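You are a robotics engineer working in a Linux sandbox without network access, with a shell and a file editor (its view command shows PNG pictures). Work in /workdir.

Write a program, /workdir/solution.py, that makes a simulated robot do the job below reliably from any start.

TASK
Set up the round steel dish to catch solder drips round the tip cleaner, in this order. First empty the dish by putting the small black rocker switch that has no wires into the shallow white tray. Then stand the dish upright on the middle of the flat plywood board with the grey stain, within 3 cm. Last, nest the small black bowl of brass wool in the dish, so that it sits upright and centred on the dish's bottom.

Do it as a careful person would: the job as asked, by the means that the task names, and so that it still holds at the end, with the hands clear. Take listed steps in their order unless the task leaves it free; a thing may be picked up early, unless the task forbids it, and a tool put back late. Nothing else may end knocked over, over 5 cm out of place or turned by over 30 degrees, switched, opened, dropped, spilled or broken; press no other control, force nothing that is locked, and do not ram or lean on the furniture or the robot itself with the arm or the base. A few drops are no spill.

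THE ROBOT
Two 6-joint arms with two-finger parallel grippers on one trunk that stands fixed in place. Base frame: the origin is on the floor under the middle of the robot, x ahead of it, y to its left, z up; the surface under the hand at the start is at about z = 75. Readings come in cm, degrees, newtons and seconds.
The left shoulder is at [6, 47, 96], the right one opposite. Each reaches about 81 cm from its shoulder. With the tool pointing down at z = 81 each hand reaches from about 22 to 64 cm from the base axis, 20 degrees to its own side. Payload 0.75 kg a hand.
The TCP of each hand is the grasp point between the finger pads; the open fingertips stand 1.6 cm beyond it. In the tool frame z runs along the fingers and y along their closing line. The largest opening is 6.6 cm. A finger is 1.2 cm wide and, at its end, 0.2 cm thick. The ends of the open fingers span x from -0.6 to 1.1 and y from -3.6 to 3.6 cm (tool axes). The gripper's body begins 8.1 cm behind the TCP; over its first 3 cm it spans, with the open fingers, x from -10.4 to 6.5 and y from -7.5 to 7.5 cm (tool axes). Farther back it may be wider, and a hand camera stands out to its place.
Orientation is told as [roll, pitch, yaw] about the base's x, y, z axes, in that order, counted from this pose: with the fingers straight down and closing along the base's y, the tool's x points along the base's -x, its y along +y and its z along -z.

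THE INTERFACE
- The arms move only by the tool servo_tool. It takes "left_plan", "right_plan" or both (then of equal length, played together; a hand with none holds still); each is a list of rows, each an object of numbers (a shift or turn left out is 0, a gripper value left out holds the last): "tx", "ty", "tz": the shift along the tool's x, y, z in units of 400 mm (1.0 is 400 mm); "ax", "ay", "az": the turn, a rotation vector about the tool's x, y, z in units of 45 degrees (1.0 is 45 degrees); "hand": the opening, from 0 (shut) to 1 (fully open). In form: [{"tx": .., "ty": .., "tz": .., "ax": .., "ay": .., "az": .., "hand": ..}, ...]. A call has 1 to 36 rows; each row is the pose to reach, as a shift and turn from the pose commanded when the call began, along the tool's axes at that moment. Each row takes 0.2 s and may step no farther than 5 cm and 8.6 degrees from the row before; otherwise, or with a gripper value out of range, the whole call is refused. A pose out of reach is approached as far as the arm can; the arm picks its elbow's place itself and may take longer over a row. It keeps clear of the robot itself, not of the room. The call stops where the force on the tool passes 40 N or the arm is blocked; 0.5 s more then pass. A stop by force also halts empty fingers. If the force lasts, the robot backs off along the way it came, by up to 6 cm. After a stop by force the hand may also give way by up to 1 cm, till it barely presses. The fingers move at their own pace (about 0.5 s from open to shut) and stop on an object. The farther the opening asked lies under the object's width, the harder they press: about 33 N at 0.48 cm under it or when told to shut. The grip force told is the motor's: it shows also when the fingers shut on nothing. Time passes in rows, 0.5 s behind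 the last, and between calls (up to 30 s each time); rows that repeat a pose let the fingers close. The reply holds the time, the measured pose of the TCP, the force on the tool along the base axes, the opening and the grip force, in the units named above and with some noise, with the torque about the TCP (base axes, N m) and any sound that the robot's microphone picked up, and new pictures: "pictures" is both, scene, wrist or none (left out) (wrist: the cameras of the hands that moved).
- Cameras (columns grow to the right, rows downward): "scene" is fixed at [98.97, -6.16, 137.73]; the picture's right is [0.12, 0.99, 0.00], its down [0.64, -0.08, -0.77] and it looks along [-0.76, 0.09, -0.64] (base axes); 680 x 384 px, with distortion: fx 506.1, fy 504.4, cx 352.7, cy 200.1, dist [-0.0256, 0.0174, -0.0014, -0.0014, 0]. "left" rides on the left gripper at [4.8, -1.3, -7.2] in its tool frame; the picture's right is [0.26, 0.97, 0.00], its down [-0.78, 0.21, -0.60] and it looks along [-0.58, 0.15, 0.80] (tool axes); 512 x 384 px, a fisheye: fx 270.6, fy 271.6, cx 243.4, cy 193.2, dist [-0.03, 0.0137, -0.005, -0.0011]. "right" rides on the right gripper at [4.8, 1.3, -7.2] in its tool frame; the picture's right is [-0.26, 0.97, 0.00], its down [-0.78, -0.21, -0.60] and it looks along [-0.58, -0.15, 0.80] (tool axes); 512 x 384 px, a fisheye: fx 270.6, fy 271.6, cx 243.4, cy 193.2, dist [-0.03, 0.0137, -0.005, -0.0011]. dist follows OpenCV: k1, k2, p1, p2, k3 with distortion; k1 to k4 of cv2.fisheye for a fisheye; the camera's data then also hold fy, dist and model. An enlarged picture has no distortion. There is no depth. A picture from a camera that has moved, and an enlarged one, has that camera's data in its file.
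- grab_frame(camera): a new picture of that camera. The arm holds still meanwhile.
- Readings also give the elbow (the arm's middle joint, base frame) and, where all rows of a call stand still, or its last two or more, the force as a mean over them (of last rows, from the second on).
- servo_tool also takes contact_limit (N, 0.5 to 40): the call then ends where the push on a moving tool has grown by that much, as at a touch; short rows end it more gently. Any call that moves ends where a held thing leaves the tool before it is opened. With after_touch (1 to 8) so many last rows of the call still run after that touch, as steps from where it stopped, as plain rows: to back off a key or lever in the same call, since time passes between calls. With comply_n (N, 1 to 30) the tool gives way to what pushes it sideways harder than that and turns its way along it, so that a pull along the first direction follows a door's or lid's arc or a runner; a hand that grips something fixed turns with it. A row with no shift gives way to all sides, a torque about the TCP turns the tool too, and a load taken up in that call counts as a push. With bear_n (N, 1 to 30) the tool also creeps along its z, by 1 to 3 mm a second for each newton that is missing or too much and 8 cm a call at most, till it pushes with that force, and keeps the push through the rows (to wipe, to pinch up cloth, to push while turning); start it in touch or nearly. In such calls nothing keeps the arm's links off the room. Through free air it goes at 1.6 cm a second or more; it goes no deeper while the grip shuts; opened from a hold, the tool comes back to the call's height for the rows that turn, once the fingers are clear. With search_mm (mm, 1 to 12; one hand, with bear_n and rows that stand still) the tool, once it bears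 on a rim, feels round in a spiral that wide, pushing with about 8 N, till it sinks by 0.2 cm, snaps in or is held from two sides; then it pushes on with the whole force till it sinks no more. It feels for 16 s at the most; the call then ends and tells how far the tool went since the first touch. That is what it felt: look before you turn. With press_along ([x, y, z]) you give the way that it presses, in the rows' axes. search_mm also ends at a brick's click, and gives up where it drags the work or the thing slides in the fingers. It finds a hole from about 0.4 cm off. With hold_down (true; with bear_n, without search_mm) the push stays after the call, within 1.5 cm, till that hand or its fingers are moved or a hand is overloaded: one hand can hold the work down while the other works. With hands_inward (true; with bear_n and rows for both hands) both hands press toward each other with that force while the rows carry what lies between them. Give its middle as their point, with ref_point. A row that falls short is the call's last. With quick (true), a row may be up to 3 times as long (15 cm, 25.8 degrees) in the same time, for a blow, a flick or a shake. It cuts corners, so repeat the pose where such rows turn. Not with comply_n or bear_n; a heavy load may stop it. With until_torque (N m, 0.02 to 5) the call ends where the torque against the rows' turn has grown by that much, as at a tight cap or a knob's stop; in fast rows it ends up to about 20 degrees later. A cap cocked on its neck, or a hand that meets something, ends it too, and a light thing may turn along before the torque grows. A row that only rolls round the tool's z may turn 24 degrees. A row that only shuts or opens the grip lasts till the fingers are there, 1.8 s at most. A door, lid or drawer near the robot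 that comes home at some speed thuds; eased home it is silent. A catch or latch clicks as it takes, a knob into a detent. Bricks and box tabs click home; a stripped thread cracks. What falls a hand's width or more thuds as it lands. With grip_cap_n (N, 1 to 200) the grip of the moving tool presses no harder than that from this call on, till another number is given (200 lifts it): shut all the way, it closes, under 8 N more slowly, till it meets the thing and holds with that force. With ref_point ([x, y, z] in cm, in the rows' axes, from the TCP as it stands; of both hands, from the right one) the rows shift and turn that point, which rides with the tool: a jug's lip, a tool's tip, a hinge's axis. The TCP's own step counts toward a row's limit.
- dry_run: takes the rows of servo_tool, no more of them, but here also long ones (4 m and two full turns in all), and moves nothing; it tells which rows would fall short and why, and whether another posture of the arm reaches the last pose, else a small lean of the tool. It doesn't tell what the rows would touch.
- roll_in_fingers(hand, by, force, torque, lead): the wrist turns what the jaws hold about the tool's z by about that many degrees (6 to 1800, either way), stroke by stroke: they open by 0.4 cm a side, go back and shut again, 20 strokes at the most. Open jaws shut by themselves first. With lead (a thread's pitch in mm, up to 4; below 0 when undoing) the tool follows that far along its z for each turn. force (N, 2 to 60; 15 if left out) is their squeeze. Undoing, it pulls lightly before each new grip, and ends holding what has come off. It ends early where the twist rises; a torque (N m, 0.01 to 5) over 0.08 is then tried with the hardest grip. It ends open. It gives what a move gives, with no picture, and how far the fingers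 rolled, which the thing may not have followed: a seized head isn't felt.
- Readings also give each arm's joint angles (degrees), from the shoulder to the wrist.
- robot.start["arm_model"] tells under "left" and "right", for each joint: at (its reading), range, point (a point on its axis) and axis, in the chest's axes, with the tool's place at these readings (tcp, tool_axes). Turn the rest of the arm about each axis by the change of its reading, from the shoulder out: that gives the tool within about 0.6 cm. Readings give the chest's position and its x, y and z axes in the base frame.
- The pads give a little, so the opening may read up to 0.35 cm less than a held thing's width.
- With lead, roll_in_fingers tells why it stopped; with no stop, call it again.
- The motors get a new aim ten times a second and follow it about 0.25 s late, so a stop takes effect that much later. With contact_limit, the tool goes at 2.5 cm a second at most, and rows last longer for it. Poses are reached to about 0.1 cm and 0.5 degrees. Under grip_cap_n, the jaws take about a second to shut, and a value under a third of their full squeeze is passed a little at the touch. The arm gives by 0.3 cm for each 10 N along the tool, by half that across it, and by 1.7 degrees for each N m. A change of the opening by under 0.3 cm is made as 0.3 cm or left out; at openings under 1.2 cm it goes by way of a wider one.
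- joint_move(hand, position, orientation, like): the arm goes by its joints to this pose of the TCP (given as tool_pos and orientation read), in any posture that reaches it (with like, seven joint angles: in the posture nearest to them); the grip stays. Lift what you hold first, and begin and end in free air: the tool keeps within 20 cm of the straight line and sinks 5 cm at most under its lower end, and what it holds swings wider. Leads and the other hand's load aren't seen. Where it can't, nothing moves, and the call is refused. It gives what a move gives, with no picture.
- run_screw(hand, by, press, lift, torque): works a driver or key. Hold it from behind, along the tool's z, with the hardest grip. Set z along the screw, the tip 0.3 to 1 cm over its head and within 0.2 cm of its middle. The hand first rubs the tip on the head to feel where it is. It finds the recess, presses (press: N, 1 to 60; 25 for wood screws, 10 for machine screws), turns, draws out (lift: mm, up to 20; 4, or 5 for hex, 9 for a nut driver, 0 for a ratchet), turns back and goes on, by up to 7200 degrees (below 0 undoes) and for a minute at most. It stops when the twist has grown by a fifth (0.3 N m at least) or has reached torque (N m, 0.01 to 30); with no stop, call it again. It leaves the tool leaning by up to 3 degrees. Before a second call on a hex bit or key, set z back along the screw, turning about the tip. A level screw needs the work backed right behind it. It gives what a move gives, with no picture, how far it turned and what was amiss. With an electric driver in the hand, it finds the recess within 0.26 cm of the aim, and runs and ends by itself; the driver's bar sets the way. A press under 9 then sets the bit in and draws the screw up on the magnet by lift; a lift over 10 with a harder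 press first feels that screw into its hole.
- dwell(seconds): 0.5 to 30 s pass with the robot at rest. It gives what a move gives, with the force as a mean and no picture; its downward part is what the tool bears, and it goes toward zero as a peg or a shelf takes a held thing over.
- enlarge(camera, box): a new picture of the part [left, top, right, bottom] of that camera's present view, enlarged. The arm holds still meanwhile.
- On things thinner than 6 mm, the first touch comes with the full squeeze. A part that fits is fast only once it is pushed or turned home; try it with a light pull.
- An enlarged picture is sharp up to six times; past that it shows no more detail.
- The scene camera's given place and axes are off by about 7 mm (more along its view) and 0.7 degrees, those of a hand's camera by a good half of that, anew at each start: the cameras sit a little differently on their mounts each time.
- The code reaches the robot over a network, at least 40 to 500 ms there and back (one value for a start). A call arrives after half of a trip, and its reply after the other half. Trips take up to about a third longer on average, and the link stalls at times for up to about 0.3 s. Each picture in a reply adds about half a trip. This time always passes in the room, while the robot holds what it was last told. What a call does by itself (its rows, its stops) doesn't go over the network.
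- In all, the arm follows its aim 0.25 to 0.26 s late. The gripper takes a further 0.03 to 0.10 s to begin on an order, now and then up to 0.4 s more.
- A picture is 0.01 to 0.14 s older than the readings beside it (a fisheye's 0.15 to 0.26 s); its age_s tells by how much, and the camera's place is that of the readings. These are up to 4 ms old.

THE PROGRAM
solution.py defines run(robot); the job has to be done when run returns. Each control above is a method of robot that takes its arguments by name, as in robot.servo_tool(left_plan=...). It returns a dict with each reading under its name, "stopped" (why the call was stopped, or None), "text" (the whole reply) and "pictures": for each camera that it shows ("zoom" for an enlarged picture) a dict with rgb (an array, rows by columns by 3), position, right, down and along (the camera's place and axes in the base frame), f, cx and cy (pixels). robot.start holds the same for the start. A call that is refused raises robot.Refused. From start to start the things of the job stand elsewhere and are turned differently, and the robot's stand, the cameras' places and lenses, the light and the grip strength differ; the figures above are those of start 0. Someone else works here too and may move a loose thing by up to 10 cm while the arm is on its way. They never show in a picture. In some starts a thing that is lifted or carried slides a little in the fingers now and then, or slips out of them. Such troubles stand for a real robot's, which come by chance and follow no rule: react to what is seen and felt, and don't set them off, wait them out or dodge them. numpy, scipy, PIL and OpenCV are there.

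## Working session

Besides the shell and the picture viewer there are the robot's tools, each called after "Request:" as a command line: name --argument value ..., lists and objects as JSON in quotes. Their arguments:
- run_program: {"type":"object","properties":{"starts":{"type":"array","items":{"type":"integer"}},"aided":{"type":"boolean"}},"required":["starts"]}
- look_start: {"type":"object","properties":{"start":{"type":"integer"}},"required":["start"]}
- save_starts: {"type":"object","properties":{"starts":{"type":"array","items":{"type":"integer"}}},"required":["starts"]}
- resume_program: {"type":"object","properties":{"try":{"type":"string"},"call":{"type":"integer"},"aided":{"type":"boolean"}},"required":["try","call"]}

Start 0 reads:
time: 0.0
left_tool_pos: [33.15, 12.58, 103.02]
left_orientation: [0.6, 0.4, -0.1]
left_ft_force: [0.5, -0.3, 0.0]
left_wrist_torque: [0.01, 0.01, -0.03]
left_grip_width: 6.61
left_grasp_force: 0.1
left_joint angles: [51.7, 16.2, 0.0, 74.1, 0.0, 90.5, 51.6]
left_elbow: [14.7, 35.9, 123.1]
right_tool_pos: [32.77, -13.43, 103.09]
right_orientation: [-0.5, 0.4, 0.0]
right_ft_force: [-0.6, -0.3, 1.1]
right_wrist_torque: [-0.04, 0.0, 0.03]
right_grip_width: 6.61
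right_grasp_force: 0.1
right_joint angles: [51.4, 14.4, 0.0, 76.6, 0.0, 89.7, 51.4]
right_elbow: [14.21, -36.69, 123.59]
chest position: [-0.02, 0.01, 96.01]
chest axes: [[1.0, 0.0, 0.0], [0.0, 1.0, 0.0], [0.0, 0.0, 1.0]]
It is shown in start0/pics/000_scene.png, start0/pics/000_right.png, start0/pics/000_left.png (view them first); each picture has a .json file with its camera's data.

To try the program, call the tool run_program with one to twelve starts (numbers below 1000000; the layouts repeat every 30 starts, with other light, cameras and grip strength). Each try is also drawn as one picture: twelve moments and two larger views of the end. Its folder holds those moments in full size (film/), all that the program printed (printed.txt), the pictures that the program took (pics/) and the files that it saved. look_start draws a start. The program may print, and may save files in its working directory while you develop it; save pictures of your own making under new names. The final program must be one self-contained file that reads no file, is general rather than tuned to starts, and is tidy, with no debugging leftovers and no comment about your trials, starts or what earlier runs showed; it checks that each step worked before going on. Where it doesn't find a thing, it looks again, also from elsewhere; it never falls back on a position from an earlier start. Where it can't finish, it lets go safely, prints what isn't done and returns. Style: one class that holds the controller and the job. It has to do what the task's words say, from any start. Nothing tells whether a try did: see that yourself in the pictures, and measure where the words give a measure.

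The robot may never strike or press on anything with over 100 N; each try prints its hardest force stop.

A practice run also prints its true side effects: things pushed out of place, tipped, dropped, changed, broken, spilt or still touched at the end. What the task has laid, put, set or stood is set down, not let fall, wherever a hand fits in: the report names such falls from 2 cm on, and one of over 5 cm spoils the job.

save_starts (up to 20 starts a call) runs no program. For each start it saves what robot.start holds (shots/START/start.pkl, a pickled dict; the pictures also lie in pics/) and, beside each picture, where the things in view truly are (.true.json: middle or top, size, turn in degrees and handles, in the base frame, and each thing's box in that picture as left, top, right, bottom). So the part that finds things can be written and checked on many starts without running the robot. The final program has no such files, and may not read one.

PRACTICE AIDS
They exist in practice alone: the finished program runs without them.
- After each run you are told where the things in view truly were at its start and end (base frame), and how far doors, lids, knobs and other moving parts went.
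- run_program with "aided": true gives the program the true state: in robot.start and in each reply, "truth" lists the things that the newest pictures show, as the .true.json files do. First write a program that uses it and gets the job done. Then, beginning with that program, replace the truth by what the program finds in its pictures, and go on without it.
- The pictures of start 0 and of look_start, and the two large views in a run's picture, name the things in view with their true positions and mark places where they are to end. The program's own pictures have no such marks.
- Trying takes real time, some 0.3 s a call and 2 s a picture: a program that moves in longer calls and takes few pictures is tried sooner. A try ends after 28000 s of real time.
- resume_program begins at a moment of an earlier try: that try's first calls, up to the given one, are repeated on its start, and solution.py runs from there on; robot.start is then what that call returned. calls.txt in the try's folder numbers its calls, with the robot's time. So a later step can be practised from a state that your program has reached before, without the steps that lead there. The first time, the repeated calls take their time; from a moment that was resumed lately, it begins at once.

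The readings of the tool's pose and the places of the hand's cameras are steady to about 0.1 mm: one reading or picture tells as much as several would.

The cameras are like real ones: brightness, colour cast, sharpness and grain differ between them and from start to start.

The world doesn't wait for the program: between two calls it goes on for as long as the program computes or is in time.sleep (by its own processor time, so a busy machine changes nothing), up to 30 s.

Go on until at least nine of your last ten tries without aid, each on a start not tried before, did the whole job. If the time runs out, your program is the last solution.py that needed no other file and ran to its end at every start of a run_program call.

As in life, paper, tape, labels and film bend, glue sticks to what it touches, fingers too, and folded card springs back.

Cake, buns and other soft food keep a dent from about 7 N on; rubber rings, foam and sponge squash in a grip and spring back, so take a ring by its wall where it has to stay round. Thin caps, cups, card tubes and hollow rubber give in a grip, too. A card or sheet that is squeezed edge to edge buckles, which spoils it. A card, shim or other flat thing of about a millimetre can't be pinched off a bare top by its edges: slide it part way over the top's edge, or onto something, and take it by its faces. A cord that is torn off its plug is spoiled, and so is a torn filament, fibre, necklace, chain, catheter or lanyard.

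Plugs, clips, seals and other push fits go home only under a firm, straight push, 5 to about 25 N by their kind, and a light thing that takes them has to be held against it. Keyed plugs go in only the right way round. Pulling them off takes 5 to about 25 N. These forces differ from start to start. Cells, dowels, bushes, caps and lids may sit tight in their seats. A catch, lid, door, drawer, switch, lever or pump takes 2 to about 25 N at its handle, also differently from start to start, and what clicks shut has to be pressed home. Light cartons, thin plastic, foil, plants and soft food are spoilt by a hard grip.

```bash
cd /workdir; ls -laR . | head -50; cat start0/pics/*.json; nproc; free -g; python3 -c "import cv2, numpy, scipy; print(cv2.__version__, numpy.__version__, scipy.__version__)"; pip list 2>/dev/null
```

```text
.:
total 16
drwxr-xr-x  4 agent agent 4096 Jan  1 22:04 .
drwxr-xr-x 22 root  root  4096 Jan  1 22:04 ..
drwxr-xr-x  2 agent agent 4096 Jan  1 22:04 pics
drwxr-xr-x  3 agent agent 4096 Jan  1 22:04 start0

./pics:
total 8
drwxr-xr-x 2 agent agent 4096 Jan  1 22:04 .
drwxr-xr-x 4 agent agent 4096 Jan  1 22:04 ..

./start0:
total 12
drwxr-xr-x 3 agent agent 4096 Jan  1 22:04 .
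drwxr-xr-x 4 agent agent 4096 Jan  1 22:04 ..
drwxr-xr-x 2 agent agent 4096 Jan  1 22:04 pics

./start0/pics:
total 948
drwxr-xr-x 2 agent agent   4096 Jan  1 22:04 .
drwxr-xr-x 3 agent agent   4096 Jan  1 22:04 ..
-rw-r--r-- 1 agent agent    269 Jan  1  1970 000_left.json
-rw-r--r-- 1 agent agent 237277 Jan  1  1970 000_left.png
-rw-r--r-- 1 agent agent    270 Jan  1  1970 000_right.json
-rw-r--r-- 1 agent agent 303914 Jan  1  1970 000_right.png
-rw-r--r-- 1 agent agent    274 Jan  1  1970 000_scene.json
-rw-r--r-- 1 agent agent 402248 Jan  1  1970 000_scene.png
{"position": [28.38, 11.27, 110.23], "right": [-0.2548, 0.9669, 0.0118], "down": [0.78, 0.1983, 0.5935], "along": [0.5715, 0.1605, -0.8047], "f": 270.6, "cx": 243.4, "cy": 193.2, "fy": 271.6, "dist": [-0.03, 0.0137, -0.005, -0.0011], "model": "fisheye", "age_s": 0.206}{"position": [28.11, -12.0, 110.47], "right": [0.2561, 0.9666, -0.0109], "down": [0.7799, -0.2, 0.5931], "along": [0.5711, -0.1604, -0.8051], "f": 270.6, "cx": 243.4, "cy": 193.2, "fy": 271.6, "dist": [-0.03, 0.0137, -0.005, -0.0011], "model": "fisheye", "age_s": 0.186}{"position": [98.97, -6.16, 137.73], "right": [0.1191, 0.9929, 0.0], "down": [0.6359, -0.0763, -0.768], "along": [-0.7626, 0.0915, -0.6404], "f": 506.1, "cx": 352.7, "cy": 200.1, "fy": 504.4, "dist": [-0.0256, 0.0174, -0.0014, -0.0014, 0], "model": "radial", "age_s": 0.117}2
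               total        used        free      shared  buff/cache   available
Mem:               3           0           3           0           0           3
Swap:              0           0           0
4.12.0 2.3.5 1.16.1
```

View /workdir/start0/pics/000_scene.png

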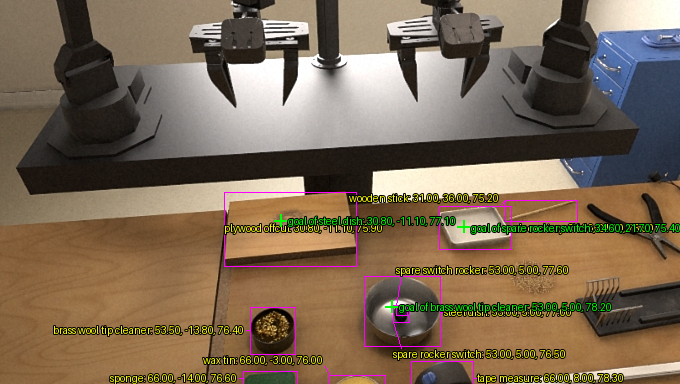

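View /workdir/start0/pics/000_right.png

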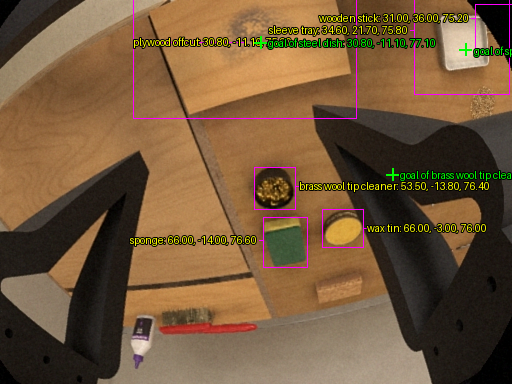

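View /workdir/start0/pics/000_left.png

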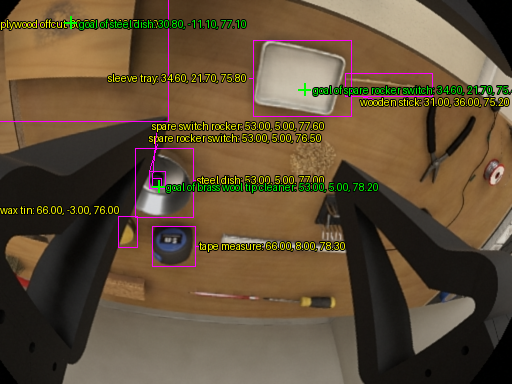

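Request:
save_starts --starts '[0,1,2,3,4,5,6,7,8,9,10,11,12,13,14,15,16,17,18,19]'

```text
shots/0: start.pkl, pics/000_scene.true.json, pics/000_right.true.json, pics/000_left.true.json
shots/1: start.pkl, pics/000_scene.true.json, pics/000_right.true.json, pics/000_left.true.json
shots/2: start.pkl, pics/000_scene.true.json, pics/000_right.true.json, pics/000_left.true.json
shots/3: start.pkl, pics/000_scene.true.json, pics/000_right.true.json, pics/000_left.true.json
shots/4: start.pkl, pics/000_scene.true.json, pics/000_right.true.json, pics/000_left.true.json
shots/5: start.pkl, pics/000_scene.true.json, pics/000_right.true.json, pics/000_left.true.json
shots/6: start.pkl, pics/000_scene.true.json, pics/000_right.true.json, pics/000_left.true.json
shots/7: start.pkl, pics/000_scene.true.json, pics/000_right.true.json, pics/000_left.true.json
shots/8: start.pkl, pics/000_scene.true.json, pics/000_right.true.json, pics/000_left.true.json
shots/9: start.pkl, pics/000_scene.true.json, pics/000_right.true.json, pics/000_left.true.json
shots/10: start.pkl, pics/000_scene.true.json, pics/000_right.true.json, pics/000_left.true.json
shots/11: start.pkl, pics/000_scene.true.json, pics/000_right.true.json, pics/000_left.true.json
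shots/12: start.pkl, pics/000_scene.true.json, pics/000_right.true.json, pics/000_left.true.json
shots/13: start.pkl, pics/000_scene.true.json, pics/000_right.true.json, pics/000_left.true.json
shots/14: start.pkl, pics/000_scene.true.json, pics/000_right.true.json, pics/000_left.true.json
shots/15: start.pkl, pics/000_scene.true.json, pics/000_right.true.json, pics/000_left.true.json
shots/16: start.pkl, pics/000_scene.true.json, pics/000_right.true.json, pics/000_left.true.json
shots/17: start.pkl, pics/000_scene.true.json, pics/000_right.true.json, pics/000_left.true.json
shots/18: start.pkl, pics/000_scene.true.json, pics/000_right.true.json, pics/000_left.true.json
shots/19: start.pkl, pics/000_scene.true.json, pics/000_right.true.json, pics/000_left.true.json
```

```bash
cd /workdir; ls; ls shots/0 shots/0/pics; cat shots/0/pics/000_scene.true.json; echo; python3 -c "
import pickle
s=pickle.load(open('shots/0/start.pkl','rb'))
for k,v in s.items():
    if k=='pictures':
        for c,p in v.items(): print(c,{a:(b if a!='rgb' else b.shape) for a,b in p.items()})
    else: print(k, repr(v))
"
```

```text
pics
shots
start0
shots/0:
pics
start.pkl

shots/0/pics:
000_left.json
000_left.png
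000_left.true.json
000_right.json
000_right.png
000_right.true.json
000_scene.json
000_scene.png
000_scene.true.json
{"time_s": 0.0, "things": [{"name": "spare rocker switch", "centre": [53.0, 5.0, 76.5], "size": [2.3, 2.3, 2.3], "yaw": -90.0, "tilt": 0, "foot_top_z": [75.4, 77.7], "box": [393, 305, 409, 322]}, {"name": "sleeve tray", "top": [34.6, 21.7, 75.4], "size": [10.4, 7.9], "yaw": -86.0}, {"name": "steel dish", "centre": [53.0, 5.0, 77.0], "size": [11.0, 10.7, 4.1], "yaw": -90.0, "tilt": 0, "foot_top_z": [75.0, 79.1], "box": [364, 276, 440, 346]}, {"name": "plywood offcut", "centre": [30.8, -11.1, 75.9], "size": [22.0, 15.0, 1.8], "yaw": -89.0, "tilt": 0, "foot_top_z": [75.0, 76.8], "box": [224, 192, 356, 266]}, {"name": "brass wool tip cleaner", "centre": [53.5, -13.8, 76.4], "size": [6.2, 6.0, 2.8], "yaw": -64.0, "tilt": 0, "foot_top_z": [75.0, 77.8], "box": [250, 307, 295, 354]}, {"name": "sleeve tray", "centre": [34.6, 21.7, 75.8], "size": [11.0, 8.5, 1.6], "yaw": -86.0, "tilt": 0, "foot_top_z": [75.0, 76.6], "box": [439, 206, 511, 249]}, {"name": "spare switch rocker", "centre": [53.0, 5.0, 77.6], "moves": "turns", "axis": [0.0, -1.0, 0.0], "pivot": [53.0, 5.0, 77.5], "now": -8.0, "shut_open": [-8.0, 8.0], "box": [396, 306, 407, 315]}, {"name": "wooden stick", "centre": [31.0, 36.0, 75.2], "size": [15.8, 0.4, 0.5], "yaw": -76.0, "tilt": 0, "foot_top_z": [75.0, 75.5], "box": [505, 200, 577, 221]}, {"name": "tape measure", "centre": [66.0, 8.0, 78.3], "size": [7.2, 3.2, 6.7], "yaw": -80.0, "tilt": 1, "foot_top_z": [75.0, 81.7], "box": [411, 361, 473, 401]}, {"name": "sponge", "centre": [66.0, -14.0, 76.6], "corners": [[70.5, -17.0, 77.9], [70.5, -11.0, 75.3], [61.5, -11.0, 75.3], [61.5, -17.0, 75.3]], "top_z": 78.2, "box": [243, 371, 297, 401]}, {"name": "wax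 tin", "centre": [66.0, -3.0, 76.0], "size": [7.2, 7.2, 2.0], "yaw": -90.0, "tilt": 0, "foot_top_z": [75.0, 77.0], "box": [329, 375, 385, 401]}]}
stopped None
text 'time: 0.0\nleft_tool_pos: [33.15, 12.58, 103.02]\nleft_orientation: [0.6, 0.4, -0.1]\nleft_ft_force: [0.5, -0.3, 0.0]\nleft_wrist_torque: [0.01, 0.01, -0.03]\nleft_grip_width: 6.61\nleft_grasp_force: 0.1\nleft_joint angles: [51.7, 16.2, 0.0, 74.1, 0.0, 90.5, 51.6]\nleft_elbow: [14.7, 35.9, 123.1]\nright_tool_pos: [32.77, -13.43, 103.09]\nright_orientation: [-0.5, 0.4, 0.0]\nright_ft_force: [-0.6, -0.3, 1.1]\nright_wrist_torque: [-0.04, 0.0, 0.03]\nright_grip_width: 6.61\nright_grasp_force: 0.1\nright_joint angles: [51.4, 14.4, 0.0, 76.6, 0.0, 89.7, 51.4]\nright_elbow: [14.21, -36.69, 123.59]\nchest position: [-0.02, 0.01, 96.01]\nchest axes: [[1.0, 0.0, 0.0], [0.0, 1.0, 0.0], [0.0, 0.0, 1.0]]'
time 0.0
left_tool_pos [33.15, 12.58, 103.02]
left_orientation [0.6, 0.4, -0.1]
left_ft_force [0.5, -0.3, 0.0]
left_wrist_torque [0.01, 0.01, -0.03]
left_grip_width 6.61
left_grasp_force 0.1
left_joint angles [51.7, 16.2, 0.0, 74.1, 0.0, 90.5, 51.6]
left_elbow [14.7, 35.9, 123.1]
right_tool_pos [32.77, -13.43, 103.09]
right_orientation [-0.5, 0.4, 0.0]
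right_ft_force [-0.6, -0.3, 1.1]
right_wrist_torque [-0.04, 0.0, 0.03]
right_grip_width 6.61
right_grasp_force 0.1
right_joint angles [51.4, 14.4, 0.0, 76.6, 0.0, 89.7, 51.4]
right_elbow [14.21, -36.69, 123.59]
chest position [-0.02, 0.01, 96.01]
chest axes [[1.0, 0.0, 0.0], [0.0, 1.0, 0.0], [0.0, 0.0, 1.0]]
scene {'position': array([ 98.97,  -6.16, 137.73]), 'right': array([0.1191, 0.9929, 0.    ]), 'down': array([ 0.6359, -0.0763, -0.768 ]), 'along': array([-0.7626,  0.0915, -0.6404]), 'f': 506.1, 'cx': 352.7, 'cy': 200.1, 'fy': 504.4, 'dist': array([-0.0256,  0.0174, -0.0014, -0.0014,  0.    ]), 'model': 'radial', 'age_s': 0.117, 'rgb': (384, 680, 3)}
right {'position': array([ 28.11, -12.  , 110.47]), 'right': array([ 0.2561,  0.9666, -0.0109]), 'down': array([ 0.7799, -0.2   ,  0.5931]), 'along': array([ 0.5711, -0.1604, -0.8051]), 'f': 270.6, 'cx': 243.4, 'cy': 193.2, 'fy': 271.6, 'dist': array([-0.03  ,  0.0137, -0.005 , -0.0011]), 'model': 'fisheye', 'age_s': 0.186, 'rgb': (384, 512, 3)}
left {'position': array([ 28.38,  11.27, 110.23]), 'right': array([-0.2548,  0.9669,  0.0118]), 'down': array([0.78  , 0.1983, 0.5935]), 'along': array([ 0.5715,  0.1605, -0.8047]), 'f': 270.6, 'cx': 243.4, 'cy': 193.2, 'fy': 271.6, 'dist': array([-0.03  ,  0.0137, -0.005 , -0.0011]), 'model': 'fisheye', 'age_s': 0.206, 'rgb': (384, 512, 3)}
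arm_model {'left': {'at': [51.74, 16.23, 0.0, 74.06, 0.0, 90.48, 51.63], 'range': [[-175.0, 175.0], [-104.0, 70.0], [0.0, 0.0], [2.0, 178.0], [-175.0, 175.0], [-105.0, 126.0], [-175.0, 175.0]], 'point': [[6.0, 47.0, -4.8], [6.0, 47.0, 0.0], [6.0, 47.0, 0.0], [14.73, 35.93, 27.14], [27.12, 20.22, 27.04], [33.31, 12.37, 26.99], [33.22, 12.48, 16.52]], 'axis': [[0.0, 0.0, -1.0], [0.7852, 0.6192, 0.0], [0.0, 0.0, 0.0], [0.7852, 0.6192, 0.0], [-0.6192, 0.7852, 0.0049], [0.7852, 0.6192, -0.0001], [0.0083, -0.0104, 0.9999]], 'slides': [False, False, False, False, False, False, False], 'tcp': [33.15, 12.58, 7.02], 'tool_axes': [[-1.0, 0.0012, 0.0075], [0.0013, 0.9999, 0.0104], [-0.0075, 0.0104, -0.9999]]}, 'right': {'at': [51.43, 14.4, 0.0, 76.62, 0.04, 89.72, 51.4], 'range': [[-175.0, 175.0], [-104.0, 70.0], [0.0, 0.0], [2.0, 178.0], [-175.0, 175.0], [-105.0, 126.0], [-175.0, 175.0]], 'point': [[6.0, -47.0, -4.81], [6.0, -47.0, 0.0], [6.0, -47.0, 0.0], [14.25, -36.66, 27.58], [26.71, -21.02, 27.22], [32.95, -13.21, 27.05], [32.86, -13.31, 16.57]], 'axis': [[0.0, 0.0, 1.0], [-0.7819, 0.6234, 0.0], [0.0, 0.0, 0.0], [-0.7819, 0.6234, 0.0], [0.6233, 0.7818, -0.0177], [-0.7819, 0.6234, 0.0007], [-0.0085, -0.0096, -0.9999]], 'slides': [False, False, False, False, False, False, False], 'tcp': [32.78, -13.4, 7.08], 'tool_axes': [[-1.0, 0.0002, 0.0077], [0.0001, 1.0, -0.0096], [-0.0077, -0.0096, -0.9999]]}}
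```

```bash
cd /workdir; mkdir -p tools view; cat > tools/tab.py <<'E'
import json,glob,sys,pickle
import numpy as np
names=['steel dish','spare rocker switch','plywood offcut','brass wool tip cleaner','sleeve tray']
for d in sorted(glob.glob('shots/*'),key=lambda s:int(s.split('/')[1])):
    T={}
    for c in ['scene','left','right']:
        for t in json.load(open(f'{d}/pics/000_{c}.true.json'))['things']:
            if 'centre' in t: T[t['name']]=t
    s=pickle.load(open(d+'/start.pkl','rb'))
    print(d, s['pictures']['scene']['position'], s['left_tool_pos'], s['right_tool_pos'])
    for n in names:
        t=T.get(n)
        print('   ',n, None if t is None else (t['centre'],t['size'],t['yaw'],t['tilt'],t['foot_top_z']))
    print('    others',[(n,t['centre']) for n,t in T.items() if n not in names])
E
python3 tools/tab.py
python3 -c "
from PIL import Image
for k in range(0,20,6):
    im=Image.new('RGB',(1360,1152))
    for i in range(6):
        if k+i<20: im.paste(Image.open(f'shots/{k+i}/pics/000_scene.png'),((i%2)*680,(i//2)*384))
    im.save(f'view/scenes{k}.png')
"
```

```text
shots/0 [ 98.97  -6.16 137.73] [33.15, 12.58, 103.02] [32.77, -13.43, 103.09]
    steel dish ([53.0, 5.0, 77.0], [11.0, 10.7, 4.1], -90.0, 0, [75.0, 79.1])
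    spare rocker switch ([53.0, 5.0, 76.5], [2.3, 2.3, 2.3], -90.0, 0, [75.4, 77.7])
    plywood offcut ([30.8, -11.1, 75.9], [22.0, 15.0, 1.8], -89.0, 0, [75.0, 76.8])
    brass wool tip cleaner ([53.5, -13.8, 76.4], [6.2, 6.0, 2.8], -64.0, 0, [75.0, 77.8])
    sleeve tray ([34.6, 21.7, 75.8], [11.0, 8.5, 1.6], -86.0, 0, [75.0, 76.6])
    others [('spare switch rocker', [53.0, 5.0, 77.6]), ('wooden stick', [31.0, 36.0, 75.2]), ('tape measure', [66.0, 8.0, 78.3]), ('sponge', [66.0, -14.0, 76.6]), ('wax tin', [66.0, -3.0, 76.0])]
shots/1 [100.54  26.01 136.39] [34.57, 23.62, 109.43] [33.57, -11.15, 101.84]
    steel dish ([53.0, 10.0, 77.0], [11.0, 10.7, 4.1], -90.0, 0, [75.0, 79.1])
    spare rocker switch ([53.0, 10.0, 76.5], [2.3, 2.3, 2.3], -90.0, 0, [75.4, 77.7])
    plywood offcut ([38.0, -1.0, 75.9], [22.0, 15.0, 1.8], -90.0, 0, [75.0, 76.8])
    brass wool tip cleaner ([54.9, -8.7, 76.4], [6.2, 6.0, 2.8], -85.0, 0, [75.0, 77.8])
    sleeve tray ([36.1, 26.7, 75.8], [11.0, 8.5, 1.6], -158.0, 0, [75.0, 76.6])
    others [('spare switch rocker', [53.0, 10.0, 77.6]), ('wooden stick', [31.0, 41.0, 75.2]), ('sponge', [66.0, -9.0, 76.6]), ('wax tin', [66.0, 2.0, 76.0])]
shots/2 [ 63.23 -53.5  182.42] [30.32, 18.4, 110.34] [34.14, -9.35, 103.47]
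    steel dish ([53.0, 10.0, 77.0], [11.0, 10.7, 4.1], -90.0, 0, [75.0, 79.1])
    spare rocker switch ([53.0, 10.0, 76.5], [2.3, 2.3, 2.3], -90.0, 0, [75.4, 77.7])
    plywood offcut ([33.2, -4.5, 75.9], [22.0, 15.0, 1.8], 120.0, 0, [75.0, 76.8])
    brass wool tip cleaner ([51.9, -7.1, 76.4], [6.2, 6.0, 2.8], -174.0, 0, [75.0, 77.8])
    sleeve tray ([36.0, 22.1, 75.8], [11.0, 8.5, 1.6], 108.0, 0, [75.0, 76.6])
    others [('spare switch rocker', [53.0, 10.0, 77.6]), ('wooden stick', [31.0, 41.0, 75.2]), ('sponge', [66.0, -9.0, 76.6]), ('wax tin', [66.0, 2.0, 76.0])]
shots/3 [ 89.13   4.04 145.42] [34.39, 8.59, 101.92] [30.76, -17.61, 110.28]
    steel dish ([53.0, 0.0, 77.0], [11.0, 10.7, 4.1], -90.0, 0, [75.0, 79.1])
    spare rocker switch ([53.0, 0.0, 76.5], [2.3, 2.3, 2.3], -90.0, 0, [75.4, 77.7])
    plywood offcut ([35.2, -15.1, 75.9], [22.0, 15.0, 1.8], -94.0, 0, [75.0, 76.8])
    brass wool tip cleaner ([54.3, -13.6, 76.4], [6.2, 6.0, 2.8], -38.0, 0, [75.0, 77.8])
    sleeve tray ([34.9, 10.5, 75.8], [11.0, 8.5, 1.6], -98.0, 0, [75.0, 76.6])
    others [('spare switch rocker', [53.0, 0.0, 77.6]), ('wooden stick', [31.0, 31.0, 75.2]), ('tape measure', [66.0, 3.0, 78.3]), ('wax tin', [66.0, -8.0, 76.0]), ('pliers handle', [36.8, 44.0, 75.5]), ('soldering iron rest', [55.0, 37.9, 77.7])]
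shots/4 [ 80.81  24.68 151.59] [31.6, 16.11, 106.91] [28.44, -5.44, 106.07]
    steel dish ([53.0, 10.0, 77.0], [11.0, 10.7, 4.1], -90.0, 0, [75.0, 79.1])
    spare rocker switch ([53.0, 10.0, 76.5], [2.3, 2.3, 2.3], -90.0, 0, [75.4, 77.7])
    plywood offcut ([32.7, -4.1, 75.9], [22.0, 15.0, 1.8], -89.0, 0, [75.0, 76.8])
    brass wool tip cleaner ([53.7, -2.1, 76.4], [6.2, 6.0, 2.8], -58.0, 0, [75.0, 77.8])
    sleeve tray ([38.0, 24.8, 75.8], [11.0, 8.5, 1.6], -75.0, 0, [75.0, 76.6])
    others [('spare switch rocker', [53.0, 10.0, 77.6]), ('wooden stick', [31.0, 41.0, 75.2])]
shots/5 [ 97.37  -2.86 138.31] [33.03, 12.64, 104.37] [26.42, -11.95, 108.86]
    steel dish ([53.0, 0.0, 77.0], [11.0, 10.7, 4.1], -90.0, 0, [75.0, 79.1])
    spare rocker switch ([53.0, 0.0, 76.5], [2.3, 2.3, 2.3], -90.0, 0, [75.4, 77.7])
    plywood offcut ([33.4, -8.0, 75.9], [22.0, 15.0, 1.8], -6.0, 0, [75.0, 76.8])
    brass wool tip cleaner ([51.1, -21.5, 76.4], [6.2, 6.0, 2.8], 179.0, 0, [75.0, 77.8])
    sleeve tray ([37.1, 11.7, 75.8], [11.0, 8.5, 1.6], -143.0, 0, [75.0, 76.6])
    others [('wooden stick', [31.0, 31.0, 75.2]), ('spare switch rocker', [53.0, 0.0, 77.6]), ('pliers handle', [36.8, 44.0, 75.5]), ('tape measure', [66.0, 3.0, 78.3]), ('soldering iron rest', [55.0, 38.0, 77.7])]
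shots/6 [ 85.84 -36.85 145.48] [34.02, 9.76, 101.43] [29.07, -20.34, 110.43]
    steel dish ([53.0, 0.0, 77.0], [11.0, 10.7, 4.1], -90.0, 0, [75.0, 79.1])
    spare rocker switch ([53.0, 0.0, 76.5], [2.3, 2.3, 2.3], -90.0, 0, [75.4, 77.7])
    plywood offcut ([34.0, -11.5, 75.9], [22.0, 15.0, 1.8], -108.0, 0, [75.0, 76.8])
    brass wool tip cleaner ([54.8, -21.6, 76.4], [6.2, 6.0, 2.8], -160.0, 0, [75.0, 77.8])
    sleeve tray ([36.3, 8.2, 75.8], [11.0, 8.5, 1.6], -9.0, 0, [75.0, 76.6])
    others [('spare switch rocker', [53.0, 0.0, 77.6]), ('wooden stick', [31.0, 31.0, 75.2]), ('tape measure', [66.0, 3.0, 78.3]), ('pliers handle', [36.8, 44.0, 75.5]), ('soldering iron rest', [55.0, 37.9, 77.7]), ('wax tin', [66.0, -8.0, 76.0])]
shots/7 [ 84.55 -20.66 149.79] [37.41, 18.66, 101.8] [27.73, -8.5, 105.91]
    steel dish ([53.0, 5.0, 77.0], [11.0, 10.7, 4.1], -90.0, 0, [75.0, 79.1])
    spare rocker switch ([53.0, 5.0, 76.5], [2.3, 2.3, 2.3], -90.0, 0, [75.4, 77.7])
    plywood offcut ([32.6, -11.3, 75.9], [22.0, 15.0, 1.8], 0.0, 0, [75.0, 76.8])
    brass wool tip cleaner ([54.0, -12.4, 76.4], [6.2, 6.0, 2.8], -28.0, 0, [75.0, 77.8])
    sleeve tray ([37.0, 17.9, 75.8], [11.0, 8.5, 1.6], 117.0, 0, [75.0, 76.6])
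    others [('spare switch rocker', [53.0, 5.0, 77.6]), ('wooden stick', [31.0, 36.0, 75.2]), ('tape measure', [66.0, 8.0, 78.3]), ('soldering iron rest', [55.0, 42.9, 77.7]), ('pliers handle', [36.8, 49.0, 75.5]), ('light bar', [65.5, 34.5, 75.5]), ('wax tin', [66.0, -3.0, 76.0])]
shots/8 [ 81.23  33.09 145.59] [32.33, 14.42, 100.97] [38.7, -15.59, 97.53]
    steel dish ([53.0, 5.0, 77.0], [11.0, 10.7, 4.1], -90.0, 0, [75.0, 79.1])
    spare rocker switch ([53.0, 5.0, 76.5], [2.3, 2.3, 2.3], -90.0, 0, [75.4, 77.7])
    plywood offcut ([34.8, -6.8, 75.9], [22.0, 15.0, 1.8], -74.0, 0, [75.0, 76.8])
    brass wool tip cleaner ([53.6, -7.7, 76.4], [6.2, 6.0, 2.8], 40.0, 0, [75.0, 77.8])
    sleeve tray ([39.1, 18.5, 75.8], [11.0, 8.5, 1.6], 38.0, 0, [75.0, 76.6])
    others [('spare switch rocker', [53.0, 5.0, 77.6]), ('wooden stick', [31.0, 36.0, 75.2]), ('sponge', [66.0, -14.0, 76.6]), ('wax tin', [66.0, -3.0, 76.0]), ('tape measure', [66.0, 8.0, 78.3]), ('pliers handle', [36.8, 49.0, 75.5]), ('soldering iron rest', [55.0, 42.9, 77.7])]
shots/9 [ 75.98  28.69 158.43] [31.79, 15.7, 105.79] [38.4, -16.46, 97.55]
    steel dish ([58.0, 5.0, 77.0], [11.0, 10.7, 4.1], -90.0, 0, [75.0, 79.1])
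    spare rocker switch ([58.0, 5.0, 76.5], [2.3, 2.3, 2.3], -90.0, 0, [75.4, 77.7])
    plywood offcut ([38.7, -9.0, 75.9], [22.0, 15.0, 1.8], 114.0, 0, [75.0, 76.8])
    brass wool tip cleaner ([57.8, -17.5, 76.4], [6.2, 6.0, 2.8], 2.0, 0, [75.0, 77.8])
    sleeve tray ([43.3, 18.7, 75.8], [11.0, 8.5, 1.6], -62.0, 0, [75.0, 76.6])
    others [('spare switch rocker', [58.0, 5.0, 77.6]), ('wooden stick', [36.0, 36.0, 75.2]), ('sponge', [71.0, -14.0, 76.6]), ('wax tin', [71.0, -3.0, 76.0])]
shots/10 [ 77.76  15.45 154.78] [33.12, 25.56, 105.77] [34.57, -7.68, 97.47]
    steel dish ([53.0, 10.0, 77.0], [11.0, 10.7, 4.1], -90.0, 0, [75.0, 79.1])
    spare rocker switch ([53.0, 10.0, 76.5], [2.3, 2.3, 2.3], -90.0, 0, [75.4, 77.7])
    plywood offcut ([32.7, -5.8, 75.9], [22.0, 15.0, 1.8], -73.0, 0, [75.0, 76.8])
    brass wool tip cleaner ([48.7, -3.1, 76.4], [6.2, 6.0, 2.8], 168.0, 0, [75.0, 77.8])
    sleeve tray ([29.8, 27.3, 75.8], [11.0, 8.5, 1.6], 91.0, 0, [75.0, 76.6])
    others [('spare switch rocker', [53.0, 10.0, 77.6]), ('wooden stick', [31.0, 41.0, 75.2]), ('sponge', [66.0, -9.0, 76.6]), ('wax tin', [66.0, 2.0, 76.0]), ('pliers handle', [36.8, 54.0, 75.5]), ('tape measure', [66.0, 13.0, 78.3]), ('soldering iron rest', [55.0, 48.0, 77.7])]
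shots/11 [ 81.97  18.44 152.24] [32.89, 13.02, 102.04] [32.11, -14.88, 106.14]
    steel dish ([53.0, 0.0, 77.0], [11.0, 10.7, 4.1], -90.0, 0, [75.0, 79.1])
    spare rocker switch ([53.0, 0.0, 76.5], [2.3, 2.3, 2.3], -90.0, 0, [75.4, 77.7])
    plywood offcut ([32.8, -11.2, 75.9], [22.0, 15.0, 1.8], 93.0, 0, [75.0, 76.8])
    brass wool tip cleaner ([47.9, -23.2, 76.4], [6.2, 6.0, 2.8], -74.0, 0, [75.0, 77.8])
    sleeve tray ([38.0, 16.1, 75.8], [11.0, 8.5, 1.6], 66.0, 0, [75.0, 76.6])
    others [('wooden stick', [31.0, 31.0, 75.2]), ('spare switch rocker', [53.0, 0.0, 77.6]), ('pliers handle', [36.8, 44.0, 75.5]), ('soldering iron rest', [55.0, 38.0, 77.7]), ('tape measure', [66.0, 3.0, 78.3]), ('light bar', [65.5, 29.5, 75.5]), ('sponge', [66.0, -19.0, 76.6])]
shots/12 [ 78.58 -37.34 144.47] [26.2, 12.56, 108.38] [33.13, -12.49, 99.88]
    steel dish ([53.0, 5.0, 77.0], [11.0, 10.7, 4.1], -90.0, 0, [75.0, 79.1])
    spare rocker switch ([53.0, 5.0, 76.5], [2.3, 2.3, 2.3], -90.0, 0, [75.4, 77.7])
    plywood offcut ([36.9, -13.1, 75.9], [22.0, 15.0, 1.8], -13.0, 0, [75.0, 76.8])
    brass wool tip cleaner ([55.1, -10.1, 76.4], [6.2, 6.0, 2.8], -28.0, 0, [75.0, 77.8])
    sleeve tray ([35.6, 13.5, 75.8], [11.0, 8.5, 1.6], 130.0, 0, [75.0, 76.6])
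    others [('spare switch rocker', [53.0, 5.0, 77.6]), ('sponge', [66.0, -14.0, 76.6]), ('wooden stick', [31.0, 36.0, 75.2]), ('wax tin', [66.0, -3.0, 76.0]), ('tape measure', [66.0, 8.0, 78.3])]
shots/13 [123.36 -48.66 149.22] [37.35, 18.89, 101.95] [27.98, -7.51, 105.33]
    steel dish ([58.0, 5.0, 77.0], [11.0, 10.7, 4.1], -90.0, 0, [75.0, 79.1])
    spare rocker switch ([58.0, 5.0, 76.5], [2.3, 2.3, 2.3], -90.0, 0, [75.4, 77.7])
    plywood offcut ([38.8, -6.9, 75.9], [22.0, 15.0, 1.8], -176.0, 0, [75.0, 76.8])
    brass wool tip cleaner ([60.1, -9.8, 76.4], [6.2, 6.0, 2.8], -156.0, 0, [75.0, 77.8])
    sleeve tray ([40.6, 18.3, 75.8], [11.0, 8.5, 1.6], 3.0, 0, [75.0, 76.6])
    others [('wooden stick', [36.0, 36.0, 75.2]), ('spare switch rocker', [58.0, 5.0, 77.6]), ('pliers handle', [41.8, 49.0, 75.5]), ('soldering iron rest', [60.0, 42.9, 77.7]), ('tape measure', [71.0, 8.0, 78.3])]
shots/14 [ 60.22 -42.95 153.21] [35.66, 21.88, 101.53] [32.55, -13.91, 105.04]
    steel dish ([53.0, 5.0, 77.0], [11.0, 10.7, 4.1], -90.0, 0, [75.0, 79.1])
    spare rocker switch ([53.0, 5.0, 76.5], [2.3, 2.3, 2.3], -90.0, 0, [75.4, 77.7])
    plywood offcut ([33.3, -2.6, 75.9], [22.0, 15.0, 1.8], -62.0, 0, [75.0, 76.8])
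    brass wool tip cleaner ([52.3, -14.2, 76.4], [6.2, 6.0, 2.8], -41.0, 0, [75.0, 77.8])
    sleeve tray ([32.7, 21.2, 75.8], [11.0, 8.5, 1.6], 117.0, 0, [75.0, 76.6])
    others [('wooden stick', [31.0, 36.0, 75.2]), ('spare switch rocker', [53.0, 5.0, 77.6]), ('pliers handle', [36.8, 49.0, 75.5]), ('soldering iron rest', [55.0, 43.0, 77.7]), ('tape measure', [66.0, 8.0, 78.3]), ('light bar', [65.5, 34.5, 75.5]), ('flat-nose pliers', [37.4, 55.1, 75.6]), ('sponge', [66.0, -14.0, 76.6])]
shots/15 [ 94.49 -21.66 143.45] [35.18, 22.67, 103.47] [32.65, -13.72, 101.29]
    steel dish ([58.0, 10.0, 77.0], [11.0, 10.7, 4.1], -90.0, 0, [75.0, 79.1])
    spare rocker switch ([58.0, 10.0, 76.5], [2.3, 2.3, 2.3], -90.0, 0, [75.4, 77.7])
    plywood offcut ([38.3, -3.8, 75.9], [22.0, 15.0, 1.8], -6.0, 0, [75.0, 76.8])
    brass wool tip cleaner ([58.9, -11.4, 76.4], [6.2, 6.0, 2.8], 167.0, 0, [75.0, 77.8])
    sleeve tray ([43.3, 20.4, 75.8], [11.0, 8.5, 1.6], 98.0, 0, [75.0, 76.6])
    others [('wooden stick', [36.0, 41.0, 75.2]), ('spare switch rocker', [58.0, 10.0, 77.6]), ('pliers handle', [41.8, 54.0, 75.5]), ('soldering iron rest', [60.0, 47.9, 77.7]), ('tape measure', [71.0, 13.0, 78.3])]
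shots/16 [ 75.94  42.92 150.56] [30.32, 18.41, 109.52] [34.33, -8.6, 101.07]
    steel dish ([53.0, 10.0, 77.0], [11.0, 10.7, 4.1], -90.0, 0, [75.0, 79.1])
    spare rocker switch ([53.0, 10.0, 76.5], [2.3, 2.3, 2.3], -90.0, 0, [75.4, 77.7])
    plywood offcut ([32.9, 6.7, 75.9], [22.0, 15.0, 1.8], 174.0, 0, [75.0, 76.8])
    brass wool tip cleaner ([52.2, -9.2, 76.4], [6.2, 6.0, 2.8], 13.0, 0, [75.0, 77.8])
    sleeve tray ([37.2, 23.8, 75.8], [11.0, 8.5, 1.6], 131.0, 0, [75.0, 76.6])
    others [('spare switch rocker', [53.0, 10.0, 77.6]), ('sponge', [66.0, -9.0, 76.6]), ('wooden stick', [31.0, 41.0, 75.2]), ('wax tin', [66.0, 2.0, 76.0]), ('tape measure', [66.0, 13.0, 78.3])]
shots/17 [ 94.11   1.54 138.8 ] [37.45, 24.91, 100.81] [27.75, -8.59, 106.32]
    steel dish ([53.0, 10.0, 77.0], [11.0, 10.7, 4.1], -90.0, 0, [75.0, 79.1])
    spare rocker switch ([53.0, 10.0, 76.5], [2.3, 2.3, 2.3], -90.0, 0, [75.4, 77.7])
    plywood offcut ([35.1, -9.8, 75.9], [22.0, 15.0, 1.8], -175.0, 0, [75.0, 76.8])
    brass wool tip cleaner ([52.4, -7.3, 76.4], [6.2, 6.0, 2.8], -101.0, 0, [75.0, 77.8])
    sleeve tray ([40.8, 20.7, 75.8], [11.0, 8.5, 1.6], 94.0, 0, [75.0, 76.6])
    others [('wooden stick', [31.0, 41.0, 75.2]), ('spare switch rocker', [53.0, 10.0, 77.6]), ('tape measure', [66.0, 13.0, 78.3]), ('soldering iron rest', [55.0, 48.0, 77.7]), ('pliers handle', [36.8, 54.0, 75.5]), ('light bar', [65.5, 39.5, 75.5]), ('wax tin', [66.0, 2.0, 76.0]), ('flat-nose pliers', [37.4, 60.1, 75.6])]
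shots/18 [ 81.66  47.02 137.1 ] [31.35, 16.37, 106.0] [38.39, -16.43, 97.43]
    steel dish ([53.0, 5.0, 77.0], [11.0, 10.7, 4.1], -90.0, 0, [75.0, 79.1])
    spare rocker switch ([53.0, 5.0, 76.5], [2.3, 2.3, 2.3], -90.0, 0, [75.4, 77.7])
    plywood offcut ([35.3, -9.9, 75.9], [22.0, 15.0, 1.8], -76.0, 0, [75.0, 76.8])
    brass wool tip cleaner ([55.4, -16.2, 76.4], [6.2, 6.0, 2.8], -102.0, 0, [75.0, 77.8])
    sleeve tray ([30.0, 15.4, 75.8], [11.0, 8.5, 1.6], 119.0, 0, [75.0, 76.6])
    others [('spare switch rocker', [53.0, 5.0, 77.6]), ('sponge', [66.0, -14.0, 76.6]), ('wooden stick', [31.0, 36.0, 75.2]), ('wax tin', [66.0, -3.0, 76.0]), ('tape measure', [66.0, 8.0, 78.3]), ('pliers handle', [36.8, 49.0, 75.5]), ('hinged desk lid', [45.0, -53.0, 72.9])]
shots/19 [ 86.84  40.92 135.37] [32.96, 13.05, 101.03] [32.06, -15.04, 102.29]
    steel dish ([53.0, -5.0, 77.0], [11.0, 10.7, 4.1], -90.0, 0, [75.0, 79.1])
    spare rocker switch ([53.0, -5.0, 76.5], [2.3, 2.3, 2.3], -90.0, 0, [75.4, 77.7])
    plywood offcut ([32.6, -11.5, 75.9], [22.0, 15.0, 1.8], -109.0, 0, [75.0, 76.8])
    brass wool tip cleaner ([53.9, -20.3, 76.4], [6.2, 6.0, 2.8], 154.0, 0, [75.0, 77.8])
    sleeve tray ([41.1, 14.1, 75.8], [11.0, 8.5, 1.6], -9.0, 0, [75.0, 76.6])
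    others [('wooden stick', [31.0, 26.0, 75.2]), ('spare switch rocker', [53.0, -5.0, 77.6]), ('pliers handle', [36.8, 39.0, 75.5]), ('soldering iron rest', [55.0, 33.0, 77.7]), ('flat-nose pliers', [37.4, 45.1, 75.6]), ('light bar', [65.5, 24.5, 75.5]), ('tape measure', [66.0, -2.0, 78.3]), ('wax tin', [66.0, -13.0, 76.0]), ('sponge', [66.0, -24.0, 76.6])]
```

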